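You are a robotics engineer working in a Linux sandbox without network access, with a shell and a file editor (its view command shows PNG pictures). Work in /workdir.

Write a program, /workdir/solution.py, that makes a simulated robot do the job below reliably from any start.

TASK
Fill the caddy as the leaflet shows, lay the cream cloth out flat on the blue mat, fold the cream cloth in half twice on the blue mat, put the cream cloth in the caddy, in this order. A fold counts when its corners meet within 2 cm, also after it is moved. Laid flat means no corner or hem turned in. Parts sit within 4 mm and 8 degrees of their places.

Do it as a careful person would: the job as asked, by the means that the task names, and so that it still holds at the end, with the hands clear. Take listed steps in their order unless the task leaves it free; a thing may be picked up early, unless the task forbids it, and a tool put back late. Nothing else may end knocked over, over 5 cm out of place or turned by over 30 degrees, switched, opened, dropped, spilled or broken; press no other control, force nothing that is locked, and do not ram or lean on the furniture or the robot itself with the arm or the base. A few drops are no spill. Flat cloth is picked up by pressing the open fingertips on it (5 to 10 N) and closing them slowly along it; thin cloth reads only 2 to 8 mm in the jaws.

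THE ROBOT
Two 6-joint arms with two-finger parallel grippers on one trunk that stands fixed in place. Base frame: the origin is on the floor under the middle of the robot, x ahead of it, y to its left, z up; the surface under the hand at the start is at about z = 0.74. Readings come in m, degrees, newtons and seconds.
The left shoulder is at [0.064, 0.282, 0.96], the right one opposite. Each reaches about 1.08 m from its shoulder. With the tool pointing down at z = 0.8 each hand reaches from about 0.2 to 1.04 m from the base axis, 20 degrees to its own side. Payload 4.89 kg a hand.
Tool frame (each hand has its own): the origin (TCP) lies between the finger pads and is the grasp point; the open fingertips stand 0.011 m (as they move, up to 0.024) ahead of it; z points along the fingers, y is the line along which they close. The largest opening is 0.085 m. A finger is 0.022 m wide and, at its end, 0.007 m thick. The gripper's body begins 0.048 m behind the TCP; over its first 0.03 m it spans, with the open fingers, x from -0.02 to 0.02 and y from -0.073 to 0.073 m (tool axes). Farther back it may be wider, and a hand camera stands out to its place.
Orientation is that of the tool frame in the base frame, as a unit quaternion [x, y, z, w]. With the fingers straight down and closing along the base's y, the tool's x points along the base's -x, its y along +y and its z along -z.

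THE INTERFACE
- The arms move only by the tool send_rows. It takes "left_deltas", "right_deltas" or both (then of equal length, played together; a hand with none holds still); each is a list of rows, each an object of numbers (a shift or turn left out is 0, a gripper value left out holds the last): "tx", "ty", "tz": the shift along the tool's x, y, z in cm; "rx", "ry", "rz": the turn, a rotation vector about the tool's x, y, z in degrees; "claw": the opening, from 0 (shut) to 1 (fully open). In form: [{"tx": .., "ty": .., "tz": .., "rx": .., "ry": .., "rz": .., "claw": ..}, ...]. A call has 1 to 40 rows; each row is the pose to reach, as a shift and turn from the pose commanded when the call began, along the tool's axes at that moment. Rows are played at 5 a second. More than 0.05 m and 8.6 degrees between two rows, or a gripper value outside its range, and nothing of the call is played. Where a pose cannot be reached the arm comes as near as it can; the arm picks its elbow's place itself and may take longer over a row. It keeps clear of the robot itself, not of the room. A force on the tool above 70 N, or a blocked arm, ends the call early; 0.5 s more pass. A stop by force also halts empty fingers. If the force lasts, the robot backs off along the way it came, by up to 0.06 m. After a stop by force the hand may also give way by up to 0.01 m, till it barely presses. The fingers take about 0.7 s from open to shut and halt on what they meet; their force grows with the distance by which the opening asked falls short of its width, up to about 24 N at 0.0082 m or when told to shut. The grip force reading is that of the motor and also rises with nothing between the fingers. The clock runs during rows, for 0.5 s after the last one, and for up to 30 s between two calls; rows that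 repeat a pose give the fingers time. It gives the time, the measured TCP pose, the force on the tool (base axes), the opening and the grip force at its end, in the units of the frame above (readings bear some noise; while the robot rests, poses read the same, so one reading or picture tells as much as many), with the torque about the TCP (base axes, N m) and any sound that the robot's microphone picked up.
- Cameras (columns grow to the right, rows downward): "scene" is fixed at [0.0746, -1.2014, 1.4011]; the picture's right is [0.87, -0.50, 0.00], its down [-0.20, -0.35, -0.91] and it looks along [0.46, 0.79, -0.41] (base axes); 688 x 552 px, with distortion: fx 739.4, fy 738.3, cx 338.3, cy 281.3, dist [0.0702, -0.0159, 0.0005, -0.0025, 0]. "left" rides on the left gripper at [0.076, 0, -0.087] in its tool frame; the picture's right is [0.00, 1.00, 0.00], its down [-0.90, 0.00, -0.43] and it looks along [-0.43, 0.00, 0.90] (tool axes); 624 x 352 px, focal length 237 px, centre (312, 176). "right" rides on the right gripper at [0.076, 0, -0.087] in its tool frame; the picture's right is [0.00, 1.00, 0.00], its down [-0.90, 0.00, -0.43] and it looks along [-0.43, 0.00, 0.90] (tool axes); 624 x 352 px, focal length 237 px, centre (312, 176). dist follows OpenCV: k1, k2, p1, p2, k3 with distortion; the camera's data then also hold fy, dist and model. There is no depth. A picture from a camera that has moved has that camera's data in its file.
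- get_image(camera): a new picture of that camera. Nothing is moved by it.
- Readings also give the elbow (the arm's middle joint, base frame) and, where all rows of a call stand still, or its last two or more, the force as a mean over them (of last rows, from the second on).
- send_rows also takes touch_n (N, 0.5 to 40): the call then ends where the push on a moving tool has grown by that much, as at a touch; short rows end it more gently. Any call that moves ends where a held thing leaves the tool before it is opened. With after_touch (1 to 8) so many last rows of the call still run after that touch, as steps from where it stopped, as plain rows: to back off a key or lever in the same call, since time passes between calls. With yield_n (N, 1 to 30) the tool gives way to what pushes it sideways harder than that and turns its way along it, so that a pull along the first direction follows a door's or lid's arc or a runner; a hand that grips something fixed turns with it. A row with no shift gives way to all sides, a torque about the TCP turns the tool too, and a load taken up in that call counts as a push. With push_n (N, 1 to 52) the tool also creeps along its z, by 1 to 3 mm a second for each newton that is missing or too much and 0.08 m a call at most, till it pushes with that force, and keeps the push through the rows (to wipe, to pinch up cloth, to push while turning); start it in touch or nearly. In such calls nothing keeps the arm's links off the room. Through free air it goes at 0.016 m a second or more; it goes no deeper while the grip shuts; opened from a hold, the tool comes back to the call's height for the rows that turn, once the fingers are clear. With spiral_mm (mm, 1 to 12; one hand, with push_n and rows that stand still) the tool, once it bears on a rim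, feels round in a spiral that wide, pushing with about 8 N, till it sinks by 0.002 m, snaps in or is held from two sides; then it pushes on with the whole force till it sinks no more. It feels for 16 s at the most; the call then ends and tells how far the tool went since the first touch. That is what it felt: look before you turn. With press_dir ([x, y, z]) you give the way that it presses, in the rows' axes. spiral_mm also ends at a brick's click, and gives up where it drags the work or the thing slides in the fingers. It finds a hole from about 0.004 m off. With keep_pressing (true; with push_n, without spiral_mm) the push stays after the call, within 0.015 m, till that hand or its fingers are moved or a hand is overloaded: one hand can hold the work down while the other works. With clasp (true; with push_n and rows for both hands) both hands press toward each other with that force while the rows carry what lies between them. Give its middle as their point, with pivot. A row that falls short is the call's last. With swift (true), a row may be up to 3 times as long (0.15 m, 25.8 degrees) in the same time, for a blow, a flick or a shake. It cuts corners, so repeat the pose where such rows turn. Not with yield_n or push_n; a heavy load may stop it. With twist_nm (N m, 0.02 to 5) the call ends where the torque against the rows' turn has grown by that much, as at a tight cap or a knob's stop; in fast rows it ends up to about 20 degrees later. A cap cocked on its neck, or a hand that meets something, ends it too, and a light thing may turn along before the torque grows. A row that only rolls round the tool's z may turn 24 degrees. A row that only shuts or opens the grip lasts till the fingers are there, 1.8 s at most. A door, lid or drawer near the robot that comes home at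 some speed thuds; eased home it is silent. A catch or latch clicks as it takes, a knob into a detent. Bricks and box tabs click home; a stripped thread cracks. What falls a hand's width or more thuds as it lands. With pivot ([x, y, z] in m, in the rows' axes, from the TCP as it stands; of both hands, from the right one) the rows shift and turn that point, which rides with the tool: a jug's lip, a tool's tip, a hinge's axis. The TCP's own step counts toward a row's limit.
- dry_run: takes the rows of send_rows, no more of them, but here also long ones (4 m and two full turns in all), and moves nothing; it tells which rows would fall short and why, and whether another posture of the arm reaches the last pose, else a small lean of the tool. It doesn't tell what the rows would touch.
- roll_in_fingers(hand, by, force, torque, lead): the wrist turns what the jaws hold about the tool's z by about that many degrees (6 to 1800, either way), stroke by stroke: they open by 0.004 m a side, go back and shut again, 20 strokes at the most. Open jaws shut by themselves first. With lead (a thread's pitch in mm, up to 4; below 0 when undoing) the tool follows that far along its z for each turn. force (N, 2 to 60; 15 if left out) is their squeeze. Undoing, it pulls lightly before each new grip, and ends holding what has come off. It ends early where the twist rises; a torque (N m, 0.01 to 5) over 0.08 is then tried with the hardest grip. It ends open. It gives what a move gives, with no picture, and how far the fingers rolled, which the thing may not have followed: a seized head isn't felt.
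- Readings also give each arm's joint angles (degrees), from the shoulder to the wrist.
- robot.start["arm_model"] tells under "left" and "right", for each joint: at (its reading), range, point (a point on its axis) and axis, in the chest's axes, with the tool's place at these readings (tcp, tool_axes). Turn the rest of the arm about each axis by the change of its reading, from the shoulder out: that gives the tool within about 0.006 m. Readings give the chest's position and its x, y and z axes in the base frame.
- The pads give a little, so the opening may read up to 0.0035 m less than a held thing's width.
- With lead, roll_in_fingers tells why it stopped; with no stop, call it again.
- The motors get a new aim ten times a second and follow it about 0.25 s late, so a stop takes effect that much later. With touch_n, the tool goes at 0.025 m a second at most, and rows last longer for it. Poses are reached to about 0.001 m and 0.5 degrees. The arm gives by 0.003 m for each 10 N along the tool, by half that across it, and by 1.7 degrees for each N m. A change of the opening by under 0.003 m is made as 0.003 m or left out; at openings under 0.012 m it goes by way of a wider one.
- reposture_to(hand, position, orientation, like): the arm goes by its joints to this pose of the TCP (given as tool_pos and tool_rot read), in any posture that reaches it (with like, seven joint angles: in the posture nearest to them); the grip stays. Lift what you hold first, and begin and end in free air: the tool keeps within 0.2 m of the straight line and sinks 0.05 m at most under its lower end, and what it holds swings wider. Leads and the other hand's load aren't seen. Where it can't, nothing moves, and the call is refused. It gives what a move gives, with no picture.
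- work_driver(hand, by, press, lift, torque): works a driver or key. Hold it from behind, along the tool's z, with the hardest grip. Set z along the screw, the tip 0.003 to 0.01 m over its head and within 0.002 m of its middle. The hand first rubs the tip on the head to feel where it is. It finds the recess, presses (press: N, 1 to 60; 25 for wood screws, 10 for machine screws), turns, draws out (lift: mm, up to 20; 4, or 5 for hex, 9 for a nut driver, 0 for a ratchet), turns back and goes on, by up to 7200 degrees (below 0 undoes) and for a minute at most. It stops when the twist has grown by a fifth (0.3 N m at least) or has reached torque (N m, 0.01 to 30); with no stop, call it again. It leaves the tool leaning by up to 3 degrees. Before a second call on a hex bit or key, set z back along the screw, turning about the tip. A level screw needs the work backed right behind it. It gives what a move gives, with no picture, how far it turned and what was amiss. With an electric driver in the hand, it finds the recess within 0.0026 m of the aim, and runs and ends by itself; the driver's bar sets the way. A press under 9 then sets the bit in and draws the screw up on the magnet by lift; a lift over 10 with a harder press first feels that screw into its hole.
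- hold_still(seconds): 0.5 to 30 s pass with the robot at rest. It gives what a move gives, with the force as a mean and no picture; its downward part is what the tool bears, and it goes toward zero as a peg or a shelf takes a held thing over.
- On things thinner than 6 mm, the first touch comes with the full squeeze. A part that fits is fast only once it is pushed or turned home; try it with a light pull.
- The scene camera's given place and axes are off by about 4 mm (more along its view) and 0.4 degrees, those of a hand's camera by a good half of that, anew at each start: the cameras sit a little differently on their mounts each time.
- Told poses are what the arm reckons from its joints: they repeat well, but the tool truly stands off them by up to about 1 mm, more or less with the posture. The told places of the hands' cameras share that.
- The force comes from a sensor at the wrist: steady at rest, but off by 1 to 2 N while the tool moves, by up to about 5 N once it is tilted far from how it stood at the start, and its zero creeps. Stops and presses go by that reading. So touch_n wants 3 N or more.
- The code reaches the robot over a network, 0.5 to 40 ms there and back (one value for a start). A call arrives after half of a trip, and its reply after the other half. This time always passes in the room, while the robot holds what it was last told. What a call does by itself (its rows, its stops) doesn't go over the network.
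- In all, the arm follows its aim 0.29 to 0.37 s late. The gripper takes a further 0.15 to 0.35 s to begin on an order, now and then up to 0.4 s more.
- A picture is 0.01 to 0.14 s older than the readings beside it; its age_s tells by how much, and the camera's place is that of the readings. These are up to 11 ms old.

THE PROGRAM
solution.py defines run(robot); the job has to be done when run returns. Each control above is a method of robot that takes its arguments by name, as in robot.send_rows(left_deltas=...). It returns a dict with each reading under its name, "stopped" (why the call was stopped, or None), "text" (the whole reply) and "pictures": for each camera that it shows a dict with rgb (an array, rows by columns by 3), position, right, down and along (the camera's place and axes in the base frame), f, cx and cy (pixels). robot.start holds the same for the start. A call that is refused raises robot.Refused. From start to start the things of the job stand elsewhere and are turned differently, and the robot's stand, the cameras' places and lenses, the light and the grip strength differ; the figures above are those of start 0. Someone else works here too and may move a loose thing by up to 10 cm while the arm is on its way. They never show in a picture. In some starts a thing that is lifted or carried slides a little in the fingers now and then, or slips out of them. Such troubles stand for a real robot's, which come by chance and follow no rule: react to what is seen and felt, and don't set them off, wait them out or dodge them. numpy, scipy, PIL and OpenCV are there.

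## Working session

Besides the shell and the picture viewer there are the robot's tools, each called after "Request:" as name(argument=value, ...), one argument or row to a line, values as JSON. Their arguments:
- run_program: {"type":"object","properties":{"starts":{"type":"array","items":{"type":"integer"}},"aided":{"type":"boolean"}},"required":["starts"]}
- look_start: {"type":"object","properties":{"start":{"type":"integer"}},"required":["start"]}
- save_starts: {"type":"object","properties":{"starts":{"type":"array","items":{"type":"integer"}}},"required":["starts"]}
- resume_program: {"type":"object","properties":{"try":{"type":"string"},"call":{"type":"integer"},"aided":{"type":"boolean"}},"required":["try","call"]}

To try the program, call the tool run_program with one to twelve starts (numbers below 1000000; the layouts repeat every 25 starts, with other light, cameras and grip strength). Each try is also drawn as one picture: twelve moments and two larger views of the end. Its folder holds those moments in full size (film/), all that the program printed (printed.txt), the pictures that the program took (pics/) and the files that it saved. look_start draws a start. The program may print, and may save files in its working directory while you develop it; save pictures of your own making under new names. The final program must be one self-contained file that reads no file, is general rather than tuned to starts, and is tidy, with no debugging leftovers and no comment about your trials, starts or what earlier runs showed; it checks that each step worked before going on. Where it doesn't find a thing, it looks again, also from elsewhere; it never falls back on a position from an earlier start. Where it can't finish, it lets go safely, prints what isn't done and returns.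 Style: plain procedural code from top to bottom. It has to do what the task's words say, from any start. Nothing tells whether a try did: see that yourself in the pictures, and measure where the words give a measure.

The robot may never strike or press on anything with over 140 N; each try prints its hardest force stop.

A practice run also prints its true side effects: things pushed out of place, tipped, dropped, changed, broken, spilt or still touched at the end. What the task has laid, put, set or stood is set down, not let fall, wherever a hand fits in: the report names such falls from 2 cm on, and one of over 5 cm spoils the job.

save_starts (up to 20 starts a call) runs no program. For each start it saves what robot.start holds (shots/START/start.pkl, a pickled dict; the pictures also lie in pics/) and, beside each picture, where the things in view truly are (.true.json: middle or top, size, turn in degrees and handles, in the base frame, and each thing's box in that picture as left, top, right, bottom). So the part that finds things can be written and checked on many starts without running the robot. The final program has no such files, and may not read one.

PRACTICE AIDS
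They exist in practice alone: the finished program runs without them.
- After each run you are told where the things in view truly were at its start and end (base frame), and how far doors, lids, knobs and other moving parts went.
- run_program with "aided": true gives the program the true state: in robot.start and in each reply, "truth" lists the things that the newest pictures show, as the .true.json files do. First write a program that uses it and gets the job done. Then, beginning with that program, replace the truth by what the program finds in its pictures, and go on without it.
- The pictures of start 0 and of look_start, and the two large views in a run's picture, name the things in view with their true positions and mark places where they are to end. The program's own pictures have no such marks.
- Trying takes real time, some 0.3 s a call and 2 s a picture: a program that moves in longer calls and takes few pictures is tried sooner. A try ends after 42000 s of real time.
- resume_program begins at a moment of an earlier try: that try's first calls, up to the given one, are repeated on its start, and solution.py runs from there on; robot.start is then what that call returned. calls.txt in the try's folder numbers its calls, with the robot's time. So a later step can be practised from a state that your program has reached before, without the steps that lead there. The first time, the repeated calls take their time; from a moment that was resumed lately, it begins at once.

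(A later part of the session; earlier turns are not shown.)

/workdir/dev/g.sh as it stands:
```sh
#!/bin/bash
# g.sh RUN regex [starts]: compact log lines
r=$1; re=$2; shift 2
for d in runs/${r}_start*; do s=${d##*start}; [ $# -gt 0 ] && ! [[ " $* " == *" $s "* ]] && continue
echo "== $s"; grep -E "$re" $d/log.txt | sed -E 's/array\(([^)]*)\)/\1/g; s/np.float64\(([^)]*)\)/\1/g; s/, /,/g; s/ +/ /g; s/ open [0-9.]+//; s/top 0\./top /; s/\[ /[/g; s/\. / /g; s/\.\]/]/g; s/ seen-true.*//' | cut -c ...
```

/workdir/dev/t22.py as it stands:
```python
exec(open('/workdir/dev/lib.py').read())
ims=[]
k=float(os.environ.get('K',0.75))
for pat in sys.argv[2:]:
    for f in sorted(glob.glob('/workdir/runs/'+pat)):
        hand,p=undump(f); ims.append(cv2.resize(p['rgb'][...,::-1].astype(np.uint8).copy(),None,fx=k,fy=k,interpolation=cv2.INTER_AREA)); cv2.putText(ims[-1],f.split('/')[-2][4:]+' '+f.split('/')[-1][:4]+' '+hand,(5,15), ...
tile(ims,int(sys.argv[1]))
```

Request:
run_program(
  starts=[4,9,18,20,22,54,34,43,29,47,17,59],
  aided=true,
)

```text
start 4: the program ran to its end; ended at 197 s after 101 calls; force stops 0; side effects: none; picture: runs/070_start4/film.png
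truly, at the start (base frame, m): blue starch bottle middle [0.716, 0.271, 0.803], turned 68.0 degrees; yellow stain stick middle [0.926, 0.381, 0.786], turned 6.0 degrees; round clothes brush middle [0.797, 0.227, 0.793], turned 91.0 degrees; green lint roll middle [0.858, 0.297, 0.79], turned -24.0 degrees; orange stopper middle [0.736, 0.377, 0.752], turned -155.0 degrees; cream cloth middle [0.567, 0.287, 0.739], its own corners [[0.445, 0.455, 0.701], [0.443, 0.12, 0.715], [0.709, 0.124, 0.745], [0.696, 0.456, 0.741]], 94% lying open; blue mat top [0.675, -0.055, 0.744], turned -90.0 degrees; caddy top [0.623, -0.425, 0.744], turned -90.0 degrees; caddy middle [0.66, -0.425, 0.772], turned -90.0 degrees
truly, at the end (base frame, m): blue starch bottle middle [0.716, 0.271, 0.803], turned 68.0 degrees; yellow stain stick middle [0.926, 0.381, 0.786], turned 6.0 degrees; round clothes brush middle [0.797, 0.227, 0.793], turned 91.0 degrees; green lint roll middle [0.858, 0.297, 0.79], turned -24.0 degrees; orange stopper middle [0.736, 0.377, 0.752], turned -155.0 degrees; cream cloth middle [0.626, -0.413, 0.752], its own corners [[0.692, -0.496, 0.747], [0.692, -0.487, 0.749], [0.695, -0.489, 0.746], [0.69, -0.5, 0.746]], 25% lying open; blue mat top [0.675, -0.055, 0.744], turned -90.0 degrees; caddy top [0.623, -0.425, 0.744], turned -90.0 degrees; caddy middle [0.66, -0.425, 0.772], turned -90.0 degrees

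start 9: the program ran to its end; ended at 210 s after 110 calls; force stops 0; side effects: none; picture: runs/070_start9/film.png
truly, at the start (base frame, m): blue starch bottle middle [0.924, 0.105, 0.803], turned -161.0 degrees; yellow stain stick middle [0.784, 0.079, 0.786], turned 73.0 degrees; round clothes brush middle [0.828, 0.219, 0.793], turned -81.0 degrees; green lint roll middle [0.817, 0.144, 0.79], turned 40.0 degrees; orange stopper middle [0.915, 0.241, 0.752], turned -5.0 degrees; cream cloth middle [0.639, 0.214, 0.74], its own corners [[0.511, 0.404, 0.741], [0.489, 0.065, 0.719], [0.758, 0.03, 0.745], [0.791, 0.369, 0.741]], 100% lying open; blue mat top [0.725, -0.155, 0.744], turned -90.0 degrees; caddy top [0.673, -0.525, 0.744], turned -90.0 degrees
truly, at the end (base frame, m): blue starch bottle middle [0.924, 0.105, 0.803], turned -161.0 degrees; yellow stain stick middle [0.793, 0.098, 0.786], turned 73.0 degrees; round clothes brush middle [0.828, 0.219, 0.793], turned -81.0 degrees; green lint roll middle [0.817, 0.144, 0.79], turned 40.0 degrees; orange stopper middle [0.915, 0.241, 0.752], turned -5.0 degrees; cream cloth middle [0.674, -0.527, 0.753], its own corners [[0.749, -0.602, 0.765], [0.747, -0.593, 0.765], [0.749, -0.591, 0.746], [0.741, -0.6, 0.749]], 23% lying open; blue mat top [0.725, -0.155, 0.744], turned -90.0 degrees; caddy top [0.673, -0.525, 0.744], turned -90.0 degrees; caddy middle [0.71, -0.525, 0.772], turned -90.0 degrees

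start 18: the program ran to its end; ended at 537 s after 293 calls; force stops 2, the hardest at 70 N; side effects: none; picture: runs/070_start18/film.png
truly, at the start (base frame, m): blue starch bottle middle [0.941, 0.138, 0.803], turned 56.0 degrees; yellow stain stick middle [0.891, 0.354, 0.786], turned -137.0 degrees; round clothes brush middle [0.9, 0.267, 0.793], turned 124.0 degrees; green lint roll middle [0.96, 0.354, 0.79], turned 3.0 degrees; orange stopper middle [0.848, 0.174, 0.752], turned -172.0 degrees; cream cloth middle [0.667, 0.247, 0.739], its own corners [[0.544, 0.43, 0.715], [0.547, 0.09, 0.698], [0.795, 0.07, 0.745], [0.809, 0.411, 0.741]], 96% lying open; blue mat top [0.775, -0.105, 0.744], turned -90.0 degrees; caddy top [0.723, -0.475, 0.744], turned -90.0 degrees
truly, at the end (base frame, m): blue starch bottle middle [1.027, 0.148, 0.761], turned 95.0 degrees; yellow stain stick middle [0.891, 0.354, 0.786], turned -137.0 degrees; round clothes brush middle [0.9, 0.267, 0.793], turned 124.0 degrees; green lint roll middle [0.96, 0.354, 0.79], turned 3.0 degrees; orange stopper middle [0.848, 0.174, 0.752], turned -172.0 degrees; cream cloth middle [0.765, -0.214, 0.753], its own corners [[0.675, -0.106, 0.745], [0.795, -0.262, 0.753], [0.805, -0.292, 0.747], [0.649, -0.24, 0.745]], 41% lying open; blue mat top [0.775, -0.105, 0.744], turned -90.0 degrees; caddy top [0.723, -0.475, 0.744], turned -90.0 degrees; caddy middle [0.76, -0.475, 0.772], turned -90.0 degrees; leaflet middle [1.132, -0.101, 0.873], turned -96.0 degrees

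start 20: the program ran to its end; ended at 193 s after 100 calls; force stops 0; side effects: none; picture: runs/070_start20/film.png
truly, at the start (base frame, m): blue starch bottle middle [0.93, 0.282, 0.803], turned 66.0 degrees; yellow stain stick middle [0.836, 0.348, 0.786], turned -12.0 degrees; round clothes brush middle [1.017, 0.3, 0.793], turned 179.0 degrees; green lint roll middle [0.861, 0.459, 0.79], turned 57.0 degrees; orange stopper middle [0.775, 0.333, 0.752], turned 77.0 degrees; cream cloth middle [0.623, 0.387, 0.74], its own corners [[0.493, 0.566, 0.716], [0.491, 0.226, 0.713], [0.757, 0.215, 0.745], [0.761, 0.555, 0.741]], 100% lying open; blue mat top [0.725, 0.045, 0.744], turned -90.0 degrees; caddy top [0.673, -0.325, 0.744], turned -90.0 degrees; caddy middle [0.71, -0.325, 0.772], turned -90.0 degrees
truly, at the end (base frame, m): blue starch bottle middle [0.93, 0.282, 0.803], turned 66.0 degrees; round clothes brush middle [1.017, 0.3, 0.793], turned 179.0 degrees; orange stopper middle [0.775, 0.333, 0.752], turned 77.0 degrees; cream cloth middle [0.673, -0.319, 0.749], its own corners [[0.742, -0.402, 0.748], [0.741, -0.392, 0.748], [0.749, -0.393, 0.746], [0.735, -0.408, 0.746]], 29% lying open; blue mat top [0.725, 0.045, 0.744], turned -90.0 degrees; caddy top [0.673, -0.325, 0.744], turned -90.0 degrees; caddy middle [0.71, -0.325, 0.772], turned -90.0 degrees

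start 22: the program ran to its end; ended at 180 s after 92 calls; force stops 0; side effects: none; picture: runs/070_start22/film.png
truly, at the start (base frame, m): blue starch bottle middle [0.719, 0.116, 0.803], turned -119.0 degrees; yellow stain stick middle [0.725, 0.19, 0.786], turned -103.0 degrees; round clothes brush middle [0.732, 0.266, 0.793], turned 7.0 degrees; green lint roll middle [0.911, 0.003, 0.79], turned 108.0 degrees; orange stopper middle [0.818, 0.143, 0.752], turned -146.0 degrees; cream cloth middle [0.53, 0.192, 0.74], its own corners [[0.394, 0.366, 0.717], [0.391, 0.026, 0.73], [0.669, 0.022, 0.745], [0.664, 0.364, 0.741]], 100% lying open; blue mat top [0.625, -0.155, 0.744], turned -90.0 degrees; caddy top [0.573, -0.525, 0.744], turned -90.0 degrees; caddy middle [0.61, -0.525, 0.772], turned -90.0 degrees
truly, at the end (base frame, m): blue starch bottle middle [0.719, 0.116, 0.803], turned -119.0 degrees; yellow stain stick middle [0.725, 0.19, 0.786], turned -103.0 degrees; round clothes brush middle [0.732, 0.266, 0.793], turned 7.0 degrees; green lint roll middle [0.911, 0.003, 0.79], turned 108.0 degrees; orange stopper middle [0.818, 0.143, 0.752], turned -146.0 degrees; cream cloth middle [0.574, -0.518, 0.749], its own corners [[0.645, -0.599, 0.747], [0.641, -0.594, 0.749], [0.646, -0.593, 0.746], [0.635, -0.603, 0.746]], 27% lying open; blue mat top [0.625, -0.155, 0.744], turned -90.0 degrees; caddy top [0.573, -0.525, 0.744], turned -90.0 degrees; caddy middle [0.61, -0.525, 0.772], turned -90.0 degrees; leaflet middle [0.933, -0.306, 0.873], turned -102.0 degrees

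start 54: the program ran to its end; ended at 175 s after 91 calls; force stops 0; side effects: none; picture: runs/070_start54/film.png
truly, at the start (base frame, m): blue starch bottle middle [0.716, 0.271, 0.803], turned 68.0 degrees; yellow stain stick middle [0.926, 0.381, 0.786], turned 6.0 degrees; round clothes brush middle [0.797, 0.227, 0.793], turned 91.0 degrees; green lint roll middle [0.858, 0.297, 0.79], turned -24.0 degrees; orange stopper middle [0.736, 0.377, 0.752], turned -155.0 degrees; cream cloth middle [0.567, 0.287, 0.739], its own corners [[0.445, 0.455, 0.701], [0.443, 0.12, 0.715], [0.709, 0.124, 0.745], [0.696, 0.456, 0.741]], 94% lying open; blue mat top [0.675, -0.055, 0.744], turned -90.0 degrees; caddy top [0.623, -0.425, 0.744], turned -90.0 degrees; caddy middle [0.66, -0.425, 0.772], turned -90.0 degrees
truly, at the end (base frame, m): blue starch bottle middle [0.716, 0.271, 0.803], turned 68.0 degrees; yellow stain stick middle [0.926, 0.381, 0.786], turned 6.0 degrees; round clothes brush middle [0.797, 0.227, 0.793], turned 91.0 degrees; green lint roll middle [0.858, 0.297, 0.79], turned -24.0 degrees; orange stopper middle [0.736, 0.377, 0.752], turned -155.0 degrees; cream cloth middle [0.626, -0.416, 0.75], its own corners [[0.695, -0.498, 0.748], [0.694, -0.49, 0.749], [0.698, -0.494, 0.748], [0.687, -0.504, 0.746]], 26% lying open; blue mat top [0.675, -0.055, 0.744], turned -90.0 degrees; caddy top [0.623, -0.425, 0.744], turned -90.0 degrees; caddy middle [0.66, -0.425, 0.772], turned -90.0 degrees

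start 34: the program ran to its end; ended at 182 s after 91 calls; force stops 0; side effects: none; picture: runs/070_start34/film.png
truly, at the start (base frame, m): blue starch bottle middle [0.924, 0.105, 0.803], turned -161.0 degrees; yellow stain stick middle [0.784, 0.079, 0.786], turned 73.0 degrees; round clothes brush middle [0.828, 0.219, 0.793], turned -81.0 degrees; green lint roll middle [0.817, 0.144, 0.79], turned 40.0 degrees; orange stopper middle [0.915, 0.241, 0.752], turned -5.0 degrees; cream cloth middle [0.639, 0.214, 0.74], its own corners [[0.511, 0.404, 0.741], [0.489, 0.065, 0.719], [0.758, 0.03, 0.745], [0.791, 0.369, 0.741]], 100% lying open; blue mat top [0.725, -0.155, 0.744], turned -90.0 degrees; caddy top [0.673, -0.525, 0.744], turned -90.0 degrees
truly, at the end (base frame, m): blue starch bottle middle [0.924, 0.105, 0.803], turned -161.0 degrees; yellow stain stick middle [0.784, 0.079, 0.786], turned 72.0 degrees; round clothes brush middle [0.828, 0.219, 0.793], turned -81.0 degrees; green lint roll middle [0.817, 0.144, 0.79], turned 40.0 degrees; orange stopper middle [0.915, 0.241, 0.752], turned -5.0 degrees; cream cloth middle [0.674, -0.518, 0.75], its own corners [[0.738, -0.606, 0.746], [0.74, -0.594, 0.749], [0.745, -0.593, 0.746], [0.738, -0.598, 0.746]], 26% lying open; blue mat top [0.725, -0.155, 0.744], turned -90.0 degrees; caddy top [0.673, -0.525, 0.744], turned -90.0 degrees; caddy middle [0.71, -0.525, 0.772], turned -90.0 degrees

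start 43: the program ran to its end; ended at 246 s after 132 calls; force stops 0; side effects: none; picture: runs/070_start43/film.png
truly, at the start (base frame, m): blue starch bottle middle [0.941, 0.137, 0.803], turned 56.0 degrees; yellow stain stick middle [0.891, 0.354, 0.786], turned -137.0 degrees; round clothes brush middle [0.9, 0.267, 0.793], turned 124.0 degrees; green lint roll middle [0.96, 0.353, 0.79], turned 3.0 degrees; orange stopper middle [0.848, 0.174, 0.752], turned -172.0 degrees; cream cloth middle [0.668, 0.247, 0.739], its own corners [[0.544, 0.43, 0.715], [0.547, 0.09, 0.698], [0.795, 0.07, 0.745], [0.809, 0.411, 0.741]], 96% lying open; blue mat top [0.775, -0.105, 0.744], turned -90.0 degrees; caddy top [0.723, -0.475, 0.744], turned -90.0 degrees
truly, at the end (base frame, m): blue starch bottle middle [1.071, 0.158, 0.761], turned 93.0 degrees; yellow stain stick middle [0.891, 0.354, 0.786], turned -137.0 degrees; round clothes brush middle [0.897, 0.272, 0.793], turned 125.0 degrees; green lint roll middle [0.96, 0.353, 0.79], turned 3.0 degrees; orange stopper middle [0.848, 0.174, 0.752], turned -172.0 degrees; cream cloth middle [0.971, -0.011, 0.747], its own corners [[0.906, 0.1, 0.745], [0.983, -0.15, 0.742], [0.871, -0.149, 0.745], [0.911, 0.171, 0.741]], 49% lying open; blue mat top [0.775, -0.105, 0.744], turned -90.0 degrees; caddy top [0.723, -0.475, 0.744], turned -90.0 degrees; leaflet middle [1.132, -0.101, 0.873], turned -96.0 degrees; caddy middle [0.76, -0.475, 0.772], turned -90.0 degrees

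start 29: the program ran to its end; ended at 178 s after 92 calls; force stops 0; side effects: none; picture: runs/070_start29/film.png
truly, at the start (base frame, m): blue starch bottle middle [0.716, 0.271, 0.803], turned 68.0 degrees; yellow stain stick middle [0.926, 0.381, 0.786], turned 6.0 degrees; round clothes brush middle [0.797, 0.227, 0.793], turned 91.0 degrees; green lint roll middle [0.858, 0.297, 0.79], turned -24.0 degrees; orange stopper middle [0.736, 0.377, 0.752], turned -155.0 degrees; cream cloth middle [0.567, 0.287, 0.739], its own corners [[0.445, 0.455, 0.701], [0.443, 0.12, 0.715], [0.709, 0.124, 0.745], [0.696, 0.456, 0.741]], 94% lying open; blue mat top [0.675, -0.055, 0.744], turned -90.0 degrees; caddy top [0.623, -0.425, 0.744], turned -90.0 degrees; caddy middle [0.66, -0.425, 0.772], turned -90.0 degrees
truly, at the end (base frame, m): blue starch bottle middle [0.716, 0.271, 0.803], turned 68.0 degrees; yellow stain stick middle [0.926, 0.381, 0.786], turned 6.0 degrees; round clothes brush middle [0.797, 0.227, 0.793], turned 91.0 degrees; green lint roll middle [0.858, 0.297, 0.79], turned -24.0 degrees; orange stopper middle [0.736, 0.377, 0.752], turned -155.0 degrees; cream cloth middle [0.624, -0.418, 0.751], its own corners [[0.695, -0.499, 0.747], [0.693, -0.492, 0.748], [0.697, -0.494, 0.746], [0.689, -0.498, 0.746]], 25% lying open; blue mat top [0.675, -0.055, 0.744], turned -90.0 degrees; caddy top [0.623, -0.425, 0.744], turned -90.0 degrees; caddy middle [0.66, -0.425, 0.772], turned -90.0 degrees

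start 47: the program ran to its end; ended at 179 s after 91 calls; force stops 0; side effects: none; picture: runs/070_start47/film.png
truly, at the start (base frame, m): blue starch bottle middle [0.719, 0.116, 0.803], turned -119.0 degrees; yellow stain stick middle [0.725, 0.19, 0.786], turned -103.0 degrees; round clothes brush middle [0.732, 0.266, 0.793], turned 7.0 degrees; green lint roll middle [0.911, 0.003, 0.79], turned 108.0 degrees; orange stopper middle [0.818, 0.143, 0.752], turned -146.0 degrees; cream cloth middle [0.53, 0.192, 0.74], its own corners [[0.394, 0.366, 0.717], [0.391, 0.026, 0.73], [0.669, 0.022, 0.745], [0.664, 0.364, 0.741]], 100% lying open; blue mat top [0.625, -0.155, 0.744], turned -90.0 degrees; caddy top [0.573, -0.525, 0.744], turned -90.0 degrees; caddy middle [0.61, -0.525, 0.772], turned -90.0 degrees; leaflet middle [0.933, -0.306, 0.873], turned -102.0 degrees
truly, at the end (base frame, m): blue starch bottle middle [0.719, 0.116, 0.803], turned -119.0 degrees; yellow stain stick middle [0.725, 0.19, 0.786], turned -103.0 degrees; round clothes brush middle [0.732, 0.266, 0.793], turned 7.0 degrees; green lint roll middle [0.911, 0.003, 0.79], turned 108.0 degrees; orange stopper middle [0.818, 0.143, 0.752], turned -146.0 degrees; cream cloth middle [0.577, -0.515, 0.751], its own corners [[0.648, -0.596, 0.747], [0.647, -0.586, 0.751], [0.65, -0.595, 0.746], [0.643, -0.597, 0.747]], 25% lying open; blue mat top [0.625, -0.155, 0.744], turned -90.0 degrees; caddy top [0.573, -0.525, 0.744], turned -90.0 degrees; caddy middle [0.61, -0.525, 0.772], turned -90.0 degrees; leaflet middle [0.933, -0.306, 0.873], turned -102.0 degrees

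start 17: the program ran to its end; ended at 187 s after 98 calls; force stops 0; side effects: none; picture: runs/070_start17/film.png
truly, at the start (base frame, m): blue starch bottle middle [0.802, 0.309, 0.803], turned -172.0 degrees; yellow stain stick middle [0.894, 0.201, 0.786], turned -50.0 degrees; round clothes brush middle [0.726, 0.41, 0.793], turned 76.0 degrees; green lint roll middle [0.984, 0.277, 0.79], turned -79.0 degrees; orange stopper middle [0.809, 0.492, 0.752], turned 43.0 degrees; cream cloth middle [0.567, 0.41, 0.739], its own corners [[0.444, 0.597, 0.721], [0.445, 0.26, 0.693], [0.688, 0.229, 0.745], [0.715, 0.568, 0.741]], 96% lying open; blue mat top [0.675, 0.045, 0.744], turned -90.0 degrees; caddy top [0.623, -0.325, 0.744], turned -90.0 degrees; caddy middle [0.66, -0.325, 0.772], turned -90.0 degrees
truly, at the end (base frame, m): blue starch bottle middle [0.802, 0.309, 0.803], turned -172.0 degrees; yellow stain stick middle [0.894, 0.201, 0.786], turned -50.0 degrees; round clothes brush middle [0.726, 0.41, 0.793], turned 76.0 degrees; green lint roll middle [0.984, 0.277, 0.79], turned -79.0 degrees; orange stopper middle [0.809, 0.492, 0.752], turned 43.0 degrees; cream cloth middle [0.647, 0.095, 0.752], its own corners [[0.543, 0.079, 0.747], [0.657, -0.034, 0.745], [0.609, 0.045, 0.745], [0.527, 0.131, 0.747]], 32% lying open; blue mat top [0.675, 0.045, 0.744], turned -90.0 degrees; caddy top [0.623, -0.325, 0.744], turned -90.0 degrees; caddy middle [0.66, -0.325, 0.772], turned -90.0 degrees; leaflet middle [1.039, -0.092, 0.873], turned -89.0 degrees

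start 59: the program ran to its end; ended at 181 s after 91 calls; force stops 0; side effects: none; picture: runs/070_start59/film.png
truly, at the start (base frame, m): blue starch bottle middle [0.924, 0.105, 0.803], turned -161.0 degrees; yellow stain stick middle [0.784, 0.079, 0.786], turned 73.0 degrees; round clothes brush middle [0.828, 0.219, 0.793], turned -81.0 degrees; green lint roll middle [0.817, 0.144, 0.79], turned 40.0 degrees; orange stopper middle [0.915, 0.241, 0.752], turned -5.0 degrees; cream cloth middle [0.639, 0.214, 0.74], its own corners [[0.511, 0.404, 0.741], [0.489, 0.065, 0.719], [0.758, 0.03, 0.745], [0.791, 0.369, 0.741]], 100% lying open; blue mat top [0.725, -0.155, 0.744], turned -90.0 degrees; caddy top [0.673, -0.525, 0.744], turned -90.0 degrees; caddy middle [0.71, -0.525, 0.772], turned -90.0 degrees
truly, at the end (base frame, m): blue starch bottle middle [0.924, 0.105, 0.803], turned -161.0 degrees; yellow stain stick middle [0.784, 0.079, 0.786], turned 72.0 degrees; round clothes brush middle [0.828, 0.219, 0.793], turned -81.0 degrees; green lint roll middle [0.817, 0.144, 0.79], turned 40.0 degrees; orange stopper middle [0.915, 0.241, 0.752], turned -5.0 degrees; cream cloth middle [0.676, -0.516, 0.75], its own corners [[0.747, -0.597, 0.748], [0.746, -0.587, 0.751], [0.75, -0.594, 0.746], [0.743, -0.596, 0.747]], 26% lying open; blue mat top [0.725, -0.155, 0.744], turned -90.0 degrees; caddy top [0.673, -0.525, 0.744], turned -90.0 degrees; caddy middle [0.71, -0.525, 0.772], turned -90.0 degrees
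```

```bash
cd /workdir; W=150 dev/g.sh 070 'VARI|STEP|TROUB|GAVE|SPREAD' | grep -v -E ' end \[|placed|turned|laid'
```

```text
== 17
 22.6 VARIANT 0.032
 28.9 STEP lay_flat
 76.3 STEP first_fold
 106.9 STEP second_fold
 137.9 cloth 0.02019 at [-158,-109,4] [[50,3,5],[-21,-6,-3],[-18,5,-2],[-10,-3,0]] top 784 SPREAD 72
 137.9 STEP lay_flat
 154.2 cloth 0.0217 at [-14,15,4] [[64,1,7],[-27,-5,-3],[-22,5,-2],[-15,0,-1]] top 784 SPREAD 92
 184.5 TROUBLE the left hand fell short of its goal [[0.6965,0.0585,0.8713],[0.6875,-0.0366, 0.8716]]
 187.4 GAVE UP the left hand fell short of its goal
== 18
 24.6 VARIANT 0.032
 31.2 STEP lay_flat
 97.9 STEP lay_flat
 168.9 STEP lay_flat
 224.1 TROUBLE stopped in row 3 (left hand): the force on the tool passed its limit at 70 N (the readings are from after the stop); the commanded pose
 237.4 STEP lay_flat
 294.4 TROUBLE stopped in row 3 (left hand): the force on the tool passed its limit at 70 N (the readings are from after the stop); the commanded pose
 307.4 STEP lay_flat
 354.6 STEP first_fold
 384.3 STEP lay_flat
 474.3 STEP lay_flat
 532.6 TROUBLE the left hand fell short of its goal [[0.8732,-0.1602, 0.7706],[0.8985,-0.2686, 0.7687]]
 537.0 GAVE UP the cloth could not be folded and put away
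== 20
 22.9 VARIANT 0.037
 29.4 STEP lay_flat
 84.5 STEP first_fold
 115.5 STEP second_fold
 145.4 cloth 0.02568 at [-159,-122,3] [[12,1,5],[-4,-4,-2],[-12,5,-1],[5,-1,-1]] top 763 SPREAD 25
 145.4 STEP stow
 154.5 pushed 0.06623 [-0.1 0.7 0.8] at [-227,-116,-4] [[11,0,6],[-4,-4,-4],[-12,5,-4],[3,-2,0]] top 769 SPREAD 26
 160.6 overhang [0.02500000000000009,0.02400000000000009] at [-227,-116,-4] [[11,-1,6],[-4,-4,-4],[-12,5,-4],[3,-2,0]] top 761 SPREAD 26
 177.8 scooped at [-217,-114,26] [[4,1,-1],[3,-5,-6],[-7,7,5],[-1,-2,1]] top 775 SPREAD 19
 193.2 END at [17,-444,3] [[-1,7,1],[7,6,-1],[-7,-9,-1],[0,-3,1]] top 765 SPREAD 21
== 22
 22.3 VARIANT 0.032
 28.5 STEP lay_flat
 71.3 STEP first_fold
 102.7 STEP second_fold
 133.4 cloth 0.02469 at [-165,30,2] [[8,1,2],[-3,-3,-1],[-8,6,0],[3,-3,0]] top 771 SPREAD 16
 133.4 STEP stow
 142.4 pushed 0.06077 [0.4 0.3 0.3] at [-231,39,-5] [[6,1,3],[-1,-3,-2],[-6,6,-3],[1,-3,1]] top 775 SPREAD 14
 148.5 overhang [0.02300000000000009,0.021000000000000088] at [-231,39,-5] [[7,1,3],[-1,-3,-2],[-6,6,-3],[1,-4,1]] top 771 SPREAD 15
 162.5 scooped at [-221,41,23] [[4,0,1],[-1,-2,-6],[-3,6,4],[-1,-3,2]] top 772 SPREAD 13
 180.0 END at [17,-442,3] [[-1,3,2],[4,4,-1],[-7,-6,-1],[3,-2,0]] top 775 SPREAD 15
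== 29
 22.9 VARIANT 0.032
 29.2 STEP lay_flat
 71.5 STEP first_fold
 102.1 STEP second_fold
 133.7 cloth 0.02385 at [-169,-15,2] [[6,0,2],[-3,-3,-1],[-4,4,0],[2,-2,0]] top 774 SPREAD 11
 133.7 STEP stow
 142.6 pushed 0.05745 [0.6 -0.4 -0.4] at [-231,-8,-4] [[5,1,3],[-3,-3,-2],[-3,4,-2],[1,-2,1]] top 777 SPREAD 9
 148.7 overhang [0.020000000000000087,0.018000000000000085] at [-231,-8,-4] [[5,1,3],[-3,-3,-2],[-3,4,-2],[1,-2,1]] top 774 SPREAD 9
 161.4 scooped at [-218,-6,22] [[2,1,0],[0,-3,-2],[-1,4,0],[-1,-3,1]] top 774 SPREAD 7
 178.4 END at [18,-441,3] [[0,4,1],[4,2,-1],[-4,-2,-1],[2,-3,0]] top 779 SPREAD 9
== 34
 24.7 VARIANT 0.032
 31.2 STEP lay_flat
 74.1 STEP first_fold
 105.5 STEP second_fold
 136.4 cloth 0.02441 at [-168,32,4] [[5,3,9],[-5,-3,-3],[-6,3,-3],[6,-2,-1]] top 77 SPREAD 17
 136.4 STEP stow
 145.2 pushed 0.0557 [0.3 0 -0.9] at [-227,39,-1] [[4,3,9],[-2,-3,-4],[-4,3,-3],[3,-2,-1]] top 773 SPREAD 16
 151.4 overhang [0.017000000000000084,0.016000000000000084] at [-226,39,-1] [[3,3,9],[-3,-3,-4],[-4,3,-3],[3,-2,0]] top 767 SPREAD 16
 164.5 scooped at [-220,42,23] [[2,3,4],[-1,-4,-7],[2,2,-2],[-3,-1,6]] top 773 SPREAD 13
 181.9 END at [15,-443,3] [[0,4,2],[5,5,-1],[-2,0,-1],[-2,-8,-1]] top 77 SPREAD 15
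== 4
 23.4 VARIANT 0.032
 29.8 STEP lay_flat
 88.8 STEP first_fold
 120.3 STEP second_fold
 152.2 cloth 0.02463 at [-163,-13,2] [[9,1,2],[-4,-1,-1],[-5,1,0],[1,-1,0]] top 761 SPREAD 14
 152.2 STEP stow
 161.2 pushed 0.06176 [2.2 -0.5 0.3] at [-227,-3,-4] [[7,1,4],[-2,-1,-2],[-5,1,-1],[-1,-1,0]] top 769 SPREAD 13
 167.4 overhang [0.019000000000000086,0.017000000000000084] at [-227,-3,-4] [[8,1,3],[-2,-1,-2],[-5,1,-1],[-1,-1,0]] top 763 SPREAD 14
 180.2 scooped at [-218,-1,23] [[4,1,-1],[0,-2,-4],[-3,2,3],[-2,-1,3]] top 77 SPREAD 9
 197.4 END at [17,-438,3] [[0,6,2],[3,4,-1],[-2,-7,-1],[0,-3,0]] top 775 SPREAD 13
== 43
 23.4 VARIANT 0.037
 30.2 STEP lay_flat
 73.1 STEP first_fold
 104.8 STEP second_fold
 135.7 cloth 0.02553 at [-159,-7,5] [[10,3,7],[-8,-3,-4],[-8,1,-3],[5,-1,0]] top 761 SPREAD 22
 135.7 STEP lay_flat
 152.9 cloth 0.02548 at [-57,40,4] [[14,-4,7],[-9,1,-3],[-7,4,-2],[3,0,-1]] top 762 SPREAD 26
 228.5 STEP lay_flat
 241.6 TROUBLE the left hand fell short of its goal [[0.9801,0.1589,0.7674],[0.9825,-0.1875, 0.7661]]
 246.3 GAVE UP the left hand fell short of its goal
== 47
 22.0 VARIANT 0.037
 28.2 STEP lay_flat
 71.3 STEP first_fold
 103.2 STEP second_fold
 133.7 cloth 0.02496 at [-163,32,4] [[8,2,6],[-8,-4,-3],[-7,4,-2],[6,-3,0]] top 761 SPREAD 19
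 133.7 STEP stow
 142.7 pushed 0.05728 [0.2 -0.9 0 ] at [-223,41,-1] [[6,1,5],[-6,-3,-4],[-4,4,-2],[3,-3,0]] top 768 SPREAD 16
 148.7 overhang [0.015000000000000083,0.014000000000000082] at [-223,41,-1] [[7,1,5],[-6,-3,-4],[-4,4,-2],[3,-3,0]] top 769 SPREAD 16
 162.0 scooped at [-218,44,21] [[4,0,0],[-3,-2,-2],[-1,4,0],[1,-3,0]] top 768 SPREAD 8
 179.4 END at [22,-438,4] [[0,8,3],[3,-1,-2],[-4,-3,-1],[1,-2,-1]] top 768 SPREAD 12
== 54
 22.5 VARIANT 0.037
 28.7 STEP lay_flat
 69.6 STEP first_fold
 100.3 STEP second_fold
 130.3 cloth 0.02476 at [-163,-12,2] [[8,1,2],[-5,-4,-1],[-8,5,0],[3,-3,1]] top 76 SPREAD 17
 130.3 STEP stow
 139.3 pushed 0.06166 [1 -0.6 -0.8] at [-228,-3,-4] [[8,0,3],[-4,-4,-2],[-7,6,-3],[3,-3,1]] top 769 SPREAD 16
 145.3 overhang [0.021000000000000088,0.018000000000000085] at [-228,-3,-4] [[8,0,3],[-4,-4,-2],[-7,6,-3],[3,-3,1]] top 762 SPREAD 16
 158.2 scooped at [-219,-1,22] [[5,-1,-1],[-1,-4,-4],[-4,6,5],[-1,-3,1]] top 771 SPREAD 14
 175.0 END at [18,-442,4] [[1,7,1],[5,3,0],[-6,-8,-2],[2,-2,0]] top 767 SPREAD 16
== 59
 23.0 VARIANT 0.037
 29.6 STEP lay_flat
 74.9 STEP first_fold
 104.9 STEP second_fold
 135.4 cloth 0.02455 at [-169,34,5] [[9,2,6],[-7,-4,-4],[-6,4,-3],[4,-2,1]] top 764 SPREAD 20
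 135.4 STEP stow
 144.2 pushed 0.05325 [0.1 0.1 1.5] at [-226,40,-3] [[7,1,7],[-4,-3,-4],[-4,3,-3],[2,-1,2]] top 769 SPREAD 16
 150.4 overhang [0.017000000000000084,0.017000000000000084] at [-226,40,-2] [[7,1,7],[-4,-3,-5],[-4,3,-4],[2,-1,1]] top 762 SPREAD 17
 163.2 scooped at [-219,43,21] [[4,1,0],[-4,-2,-3],[0,3,0],[-1,-1,1]] top 767 SPREAD 9
 181.1 END at [21,-438,4] [[0,7,3],[4,0,-2],[-3,-2,-1],[1,-3,0]] top 767 SPREAD 10
== 9
 22.0 VARIANT 0.037
 28.4 STEP lay_flat
 39.5 TROUBLE the cloth is not in the fingers [[0.7421,0.3497,0.7657],[0.7175,0.0709,0.7651]]
 51.7 STEP lay_flat
 92.6 STEP first_fold
 122.4 STEP second_fold
 152.4 cloth 0.02483 at [-163,32,4] [[9,2,4],[-9,-4,-3],[-7,6,-2],[6,-4,0]] top 761 SPREAD 20
 152.4 STEP stow
 161.1 pushed 0.05584 [1.2 -0.1 0 ] at [-218,40,-1] [[8,1,5],[-7,-3,-2],[-5,6,-1],[4,-3,0]] top 772 SPREAD 17
 167.1 overhang [0.01200000000000008,0.010000000000000078] at [-218,40,-1] [[8,1,5],[-7,-3,-2],[-5,6,-1],[5,-3,0]] top 763 SPREAD 17
 174.4 pushed 0.005 [0.8 0.4 0.6] at [-229,33,-15] [[1,1,13],[3,-3,-14],[-5,5,-6],[-1,-3,6]] top 765 SPREAD 27
 180.4 overhang [0.019000000000000086,0.017000000000000084] at [-230,33,-15] [[2,1,13],[3,-3,-13],[-4,5,-5],[0,-3,6]] top 762 SPREAD 26
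 193.0 scooped at [-215,35,19] [[1,1,13],[6,-3,-14],[1,6,-8],[-8,-4,8]] top 776 SPREAD 28
 210.4 END at [22,-441,12] [[0,3,9],[2,5,-10],[-6,-4,-7],[2,-6,9]] top 773 SPREAD 22
```

```bash
cd /workdir
W=200 dev/g.sh 070 . 17 | sed -n 8,36p; W=200 dev/g.sh 070 'cloth|size|sides|STEP|TROUB' 18 43 20| head -80
```

```text
 28.9 sides [342 228.8154 340.4563 254.4366]
 28.9 STEP lay_flat
 44.3 shut [(0.0015,37.6),(0.0015,45.2)]
 46.2 hold? [(0.0015,37.6),(0.0015,44.9)]
 50.8 hang [(0.0015,36.6),(0.0015,45.)] true [[-221,-159,21],[-186,-161,227],[-178,145,228],[-217,182,37]] top 1.004 sides 209 306 198 341
 62.1 cloth 0.06065 true [[-155,-156,1],[25,-169,25],[34,153,20],[-137,185,1]] top 769 sides 182 322 175 341
 76.3 cloth 0.09316 true [[-136,-166,1],[142,-178,5],[146,158,1],[-133,175,1]] top 749 sides 278 336 280 341
 76.3 sides [340.0235 281.3006 335.006 279.58 ]
 76.3 size [287.7461 349.8167] 0.9256
 76.3 sides [340.0235 281.3006 335.006 279.58 ]
 76.3 STEP first_fold
 88.9 shut [(0.0019,38.4),(0.0019,41.7)]
 90.7 hold? [(0.0015,39.),(0.0019,41.7)]
 90.7 mid ['right','left'] true [[-139,-150,1],[142,-166,5],[145,144,1],[-134,162,1]] top 766 sides 281 310 280 312 [[-0.1093, 0.0046, 0.0018],[0.1337,-0.0092, 0.0018]]
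 94.0 hang [(0.0019,42.),(0.0015,39.)] true [[-232,-188,13],[45,-183,10],[33,-174,11],[-245,-175,9]] top 924 B-T near [-13 13 -4] far [-12 9]
 98.5 laid true [[-227,-127,-5],[53,-121,4],[41,-115,1],[-235,-129,-13]] top 764 B-T near [-8 -2 -8] far [-12 6]
 106.9 cloth 0.04417 true [[-227,-128,-5],[52,-121,4],[41,-115,1],[-234,-130,-14]] top 757 B-T near [-7 -2 -9] far [-11 6]
 106.9 size [174.0211 273.6106] 0.9277
 106.9 sides [169 269.1858 166.003 268.0914]
 106.9 STEP second_fold
 116.1 scooped true [[-213,-126,19],[52,-121,4],[41,-115,1],[-214,-129,19]] top 766 B-T near [-1 -3 0] far [-11 6]
 116.1 hold? [(0.0019,44.7),(0.0019,43.8)]
 119.8 hang true [[-180,-124,298],[-186,-112,18],[-194,-104,25],[-180,-128,300]] top 1.046 B-T near [0 -4 2] far [-8 8]
 124.4 end [-0.215 -0.112] true [[31,-125,126],[-183,-113,1],[-178,-104,3],[31,-129,127]] top 873 B-T near [0 -4 1] far [5 9]
 128.9 end [-0.18 -0.113] at [-177,-110,34] [[1,2,33],[-2,-5,-33],[2,5,-31],[0,-1,33]] top 815 SPREAD 66
 131.2 placed at [-168,-110,11] [[10,1,9],[-11,-5,-10],[-8,5,-9],[9,-2,9]] top 781 SPREAD 29
 137.9 cloth 0.02019 at [-158,-109,4] [[50,3,5],[-21,-6,-3],[-18,5,-2],[-10,-3,0]] top 784 SPREAD 72
 137.9 size [127 175] 0.9084
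 137.9 sides [169.003 117.5521 161.0279 116.0711]
== 18
 31.2 cloth 0.08331 true [[-228,195,-46],[20,175,1],[34,516,-3],[-231,535,-29]] top 745 sides 253 341 267 340
 31.2 size [252 380] 0.87
 31.2 sides [380 235.1361 339.73 249.6247]
 31.2 STEP lay_flat
 48.5 hang [(0.0016,26.9),(0.0019,26.4)] true [[-214,-153,22],[-197,-172,227],[-176,157,234],[-226,188,36]] top 1.005 sides 207 330 207 341
 60.0 cloth 0.05981 true [[-158,-141,1],[13,-167,7],[25,165,8],[-132,199,1]] top 761 sides 173 332 161 341
 74.2 cloth 0.07818 true [[-128,-76,1],[137,-170,1],[144,168,3],[-14,246,-3]] top 771 sides 281 338 176 342
 74.2 sides [334.5672 280.3926 342.8616 170.2569]
 86.1 cloth 0.07988 true [[-113,-90,1],[157,-169,1],[160,170,1],[-18,238,-3]] top 763 sides 281 339 191 342
 86.1 sides [335.7688 280.5204 335.0259 189.9983]
 97.9 cloth 0.08043 true [[-111,-93,1],[158,-171,1],[163,166,1],[-17,235,-3]] top 764 sides 280 337 193 341
 97.9 sides [336.136 279.7821 334.2119 192.0077]
 97.9 size [283.561 347.3436] 0.8166
 97.9 sides [336.136 279.7821 334.2119 192.0077]
 97.9 STEP lay_flat
 118.9 hang [(0.0026,27.3),(0.0019,26.6)] true [[-247,-119,34],[-228,-165,219],[-201,167,218],[-215,217,83]] top 1.014 sides 192 333 145 341
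 130.2 cloth 0.05536 true [[-140,-126,1],[43,-161,3],[33,168,5],[-100,213,1]] top 771 sides 186 329 140 341
 145.2 cloth 0.07105 true [[-102,-60,1],[156,-162,1],[158,170,3],[40,251,-3]] top 769 sides 277 332 143 342
 145.2 sides [334.0247 276.2218 345.5814 138.4215]
 157.3 cloth 0.07108 true [[-102,-60,1],[156,-162,1],[158,170,3],[40,251,-3]] top 769 sides 277 332 143 342
 157.3 sides [336.2596 276.2218 345.5814 138.4142]
 168.9 cloth 0.07111 true [[-102,-60,1],[156,-162,1],[158,170,3],[40,251,-3]] top 769 sides 277 332 143 342
 168.9 sides [336.2596 276.2218 345.5814 138.4142]
 168.9 size [280.1937 343.9219] 0.7379
 168.9 sides [336.2596 276.2218 345.5814 138.4142]
 168.9 STEP lay_flat
 192.4 hang [(0.0026,19.6),(0.0019,26.2)] true [[-237,-128,35],[-214,-165,204],[-196,153,224],[-239,209,81]] top 1.015 sides 175 319 159 340
 203.6 cloth 0.05923 true [[-148,-141,1],[43,-169,5],[28,159,13],[-117,200,1]] top 774 sides 193 328 151 342
 219.2 cloth 0.0739 true [[-103,-77,1],[159,-169,1],[160,162,3],[22,241,-3]] top 768 sides 278 331 159 342
 219.2 sides [334.3759 277.231 344.0146 152.798 ]
 224.1 TROUBLE stopped in row 3 (left hand): the force on the tool passed its limit at 70 N (the readings are from after the stop); the commanded pose is now the measured one [[0.9258,0.0572,0.8053],[
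 237.4 cloth 0.07384 true [[-103,-77,1],[159,-169,1],[160,162,3],[22,241,-3]] top 768 sides 278 331 159 342
 237.4 size [280.5766 349.2054] 0.7537
 237.4 sides [339.2043 277.5906 342.677 152.0983]
 237.4 STEP lay_flat
 263.1 hang [(0.0026,26.7),(0.0019,26.8)] true [[-234,-141,39],[-210,-167,209],[-194,154,227],[-251,197,69]] top 1.014 sides 174 322 173 340
 274.7 cloth 0.05921 true [[-150,-141,1],[42,-168,2],[31,159,10],[-116,199,1]] top 771 sides 194 327 153 342
 290.1 cloth 0.0741 true [[-102,-75,1],[159,-171,1],[162,162,4],[27,241,-3]] top 764 sides 278 333 157 341
 290.1 sides [333.1029 278.0136 344.2378 152.3812]
 294.4 TROUBLE stopped in row 3 (left hand): the force on the tool passed its limit at 70 N (the readings are from after the stop); the commanded pose is now the measured one [[0.9303,0.0567,0.7858],[
 307.4 cloth 0.07408 true [[-102,-75,1],[159,-171,1],[162,162,4],[27,241,-3]] top 764 sides 278 333 157 341
 307.4 size [280.8493 349.0094] 0.7558
 307.4 sides [339.5291 276.7289 343.7134 151.3187]
 307.4 STEP lay_flat
 328.5 hang [(0.0019,27.4),(0.0019,26.9)] true [[-236,-161,39],[-201,-169,209],[-192,153,211],[-253,177,38]] top 1.002 sides 174 322 185 338
 339.5 cloth 0.06349 true [[-147,-163,1],[38,-168,10],[48,157,7],[-148,179,1]] top 766 sides 185 325 197 342
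 354.6 cloth 0.09259 true [[-147,-162,1],[131,-175,1],[134,163,2],[-144,177,1]] top 749 sides 278 338 278 339
 354.6 sides [338.0237 278.3038 336.5301 278.8772]
 354.6 size [287.0926 347.8713] 0.9271
 354.6 sides [338.0237 278.3038 336.5301 278.8772]
 354.6 STEP first_fold
 368.6 mid ['left','right'] true [[-148,-148,1],[133,-160,1],[135,150,1],[-145,164,1]] top 764 sides 281 310 280 312 [[-0.1225, 0.0064, 0.0015],[0.1219,-0.0051, 0.0011]]
 384.3 cloth 0.04396 true [[-227,-22,-5],[52,-17,1],[43,-14,1],[-235,-24,-14]] top 758 B-T near [-8 -2 -9] far [-9 3]
 384.3 size [207 270] 0.7865
 384.3 sides [207 268.3617 167.5067 268.7908]
 384.3 STEP lay_flat
 399.6 cloth 0.04503 true [[-213,-15,-3],[64,1,1],[50,-9,1],[-229,-16,-7]] top 756 B-T near [-16 -1 -4] far [-14 -10]
 415.7 hang [(0.0016,27.),(0.0016,26.8)] true [[-286,-53,39],[-199,-80,227],[-225,116,78],[-123,90,1]] top 1.001 sides 209 248 130 220
 428.0 cloth 0.03298 true [[-154,-48,1],[9,-5,1],[-113,139,2],[-116,90,1]] top 791 sides 169 189 49 143
 442.2 cloth 0.05791 true [[-76,-91,1],[63,-31,1],[-27,135,1],[-145,105,1]] top 768 sides 151 189 122 208
 442.2 sides [204.6033 203.1228 283.4335 162.7774]
 458.4 cloth 0.05941 true [[-40,-109,1],[87,-49,1],[-6,129,1],[-146,87,2]] top 774 PAIRS [-127 -60] [-140 -42]
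 458.4 sides [216.781 211.294 281.07 178.9054]
 474.3 cloth 0.05917 true [[-41,-109,1],[87,-62,1],[9,132,1],[-147,89,1]] top 772 PAIRS [-128 -47] [-156 -43]
 474.3 sides [223.0303 202.9959 285.0156 185.5168]
 474.3 size [266.5745 305.2248] 0.7272
 474.3 sides [223.0303 202.9959 285.0156 185.5168]
 474.3 STEP lay_flat
 488.8 cloth 0.06712 true [[-26,-126,1],[115,-108,1],[121,129,1],[11,191,1]] top 768 PAIRS [-141 -18] [-110 62]
 522.2 cloth 0.02711 true [[-80,-156,42],[-45,-175,24],[-108,-120,0],[-97,-4,1]] top 795 B-T near [-17 152 -41] far [-63 55]
 532.6 TROUBLE the left hand fell short of its goal [[0.8732,-0.1602, 0.7706],[0.8985,-0.2686, 0.7687]]
 537.0 GAVE UP the cloth could not be folded and put away
== 20
 29.4 cloth 0.0852 true [[-234,181,-31],[32,170,1],[36,510,-3],[-232,521,-28]] top 745 sides 268 340 269 340
 29.4 size [258 352] 0.9382
 29.4 sides [342 247.1295 339.0133 250.2419]
 29.4 STEP lay_flat
 46.4 hang [(0.0015,36.8),(0.0019,37.2)] true [[-230,-159,19],[-208,-170,219],[-204,170,222],[-228,182,23]] top 1.003 sides 202 340 201 341
 59.7 cloth 0.06573 true [[-162,-161,1],[26,-169,17],[34,167,16],[-162,179,1]] top 761 sides 189 336 197 340
```

```bash
cd /workdir; W=200 dev/g.sh 070 'cloth |size|STEP|TROUB|laid|hang|mid' 20 43 | cut -c1-190 | grep -v -E 'SPREAD' | head -40; ls runs/070_start18/*.pkl | sed -n 9,16p; K=0.6 python3 dev/t22.py 4 '070_start18/d009*' '070_start18/d01[0-4]*' '070_start17/d01[6-9]*' '070_start17/d02[0-1]*'
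```

```text
== 20
 29.4 cloth 0.0852 true [[-234,181,-31],[32,170,1],[36,510,-3],[-232,521,-28]] top 745 sides 268 340 269 340
 29.4 size [258 352] 0.9382
 29.4 STEP lay_flat
 46.4 hang [(0.0015,36.8),(0.0019,37.2)] true [[-230,-159,19],[-208,-170,219],[-204,170,222],[-228,182,23]] top 1.003 sides 202 340 201 341
 59.7 cloth 0.06573 true [[-162,-161,1],[26,-169,17],[34,167,16],[-162,179,1]] top 761 sides 189 336 197 340
 72.8 cloth 0.09202 true [[-157,-167,1],[123,-169,1],[114,166,1],[-158,175,1]] top 754 sides 280 335 272 342
 84.5 cloth 0.09358 true [[-153,-166,1],[126,-170,1],[124,168,1],[-155,175,1]] top 747 sides 279 338 279 341
 84.5 size [287 350] 0.9316
 84.5 STEP first_fold
 99.3 mid ['right','left'] true [[-154,-150,1],[126,-157,1],[125,153,1],[-155,162,1]] top 761 sides 280 310 280 312 [[-0.1284, 0.0042, 0.0014],[0.1144,-0.0003, 0.0007]]
 102.8 hang [(0.0019,36.8),(0.0015,37.)] true [[-225,-194,12],[45,-198,13],[39,-197,15],[-239,-185,8]] top 925 B-T near [-14 9 -4] far [-6 1]
 107.2 laid true [[-228,-143,-10],[49,-137,1],[42,-138,1],[-234,-146,-18]] top 764 B-T near [-6 -3 -8] far [-7 -1]
 115.5 cloth 0.04371 true [[-228,-142,-10],[49,-136,1],[42,-137,1],[-232,-145,-19]] top 757 B-T near [-4 -3 -9] far [-7 -1]
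 115.5 size [176 269] 0.9233
 115.5 STEP second_fold
 128.1 hang true [[-180,-140,296],[-191,-122,18],[-191,-117,21],[-180,-145,297]] top 1.046 B-T near [0 -5 1] far [0 5]
 145.4 size [159.18 176.1423] 0.916
 145.4 STEP stow
== 43
 30.2 cloth 0.08368 true [[-228,195,-46],[20,175,1],[34,516,-3],[-231,535,-29]] top 745 sides 253 341 267 340
 30.2 size [252 357] 0.9301
 30.2 STEP lay_flat
 47.4 hang [(0.0016,23.8),(0.002,22.9)] true [[-231,-148,20],[-213,-170,220],[-175,156,234],[-244,192,40]] top 1.003 sides 202 329 209 341
 58.9 cloth 0.06426 true [[-156,-152,1],[27,-169,16],[42,162,8],[-145,189,1]] top 761 sides 184 331 189 341
 73.1 cloth 0.09292 true [[-139,-165,1],[140,-169,1],[135,167,1],[-139,177,1]] top 75 sides 279 336 274 342
 73.1 size [285.2505 351.0648] 0.9279
 73.1 STEP first_fold
 88.9 mid ['left','right'] true [[-140,-150,1],[140,-155,1],[137,154,1],[-141,162,1]] top 762 sides 280 309 278 312 [[-0.1136, 0.0055, 0.0019],[0.1279,-0.0007, 0.0008]]
 91.8 hang [(0.002,30.2),(0.002,23.6)] true [[-232,-77,11],[38,-65,13],[36,-64,12],[-241,-75,7]] top 923 B-T near [-9 2 -4] far [-2 1]
 96.3 laid true [[-228,-23,-5],[52,-14,1],[42,-14,1],[-234,-26,-12]] top 768 B-T near [-6 -3 -7] far [-10 0]
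 104.8 cloth 0.04432 true [[-228,-24,-5],[51,-13,1],[42,-14,1],[-234,-26,-12]] top 757 B-T near [-6 -2 -7] far [-9 -1]
 104.8 size [176.4157 273.9616] 0.917
 104.8 STEP second_fold
 117.9 hang true [[-180,-21,299],[-188,-5,21],[-188,-4,27],[-180,-24,301]] top 1.047 B-T near [0 -3 2] far [0 1]
 135.7 size [160.1619 174.0682] 0.9159
 135.7 STEP lay_flat
 171.1 hang [(0.002,22.9),(0.002,22.6)] true [[-216,-75,182],[-226,-92,71],[-259,134,5],[-173,93,66]] top 1.002 PAIRS [10 17] [86 -41]
 184.0 cloth 0.0423 true [[26,-83,1],[-78,-117,1],[-153,179,1],[-93,107,1]] top 775 PAIRS [104 34] [60 -72]
 199.0 cloth 0.04791 true [[72,-57,1],[-34,-76,1],[-1,252,-3],[21,155,1]] top 772 PAIRS [106 19] [22 -97]
runs/070_start18/d009_see_cloth.pkl
runs/070_start18/d010_see_cloth.pkl
runs/070_start18/d011_see_cloth.pkl
runs/070_start18/d012_see_cloth.pkl
runs/070_start18/d013_see_cloth.pkl
runs/070_start18/d014_see_cloth.pkl
runs/070_start18/d015_see_cloth.pkl
runs/070_start18/d016_see_cloth.pkl
```

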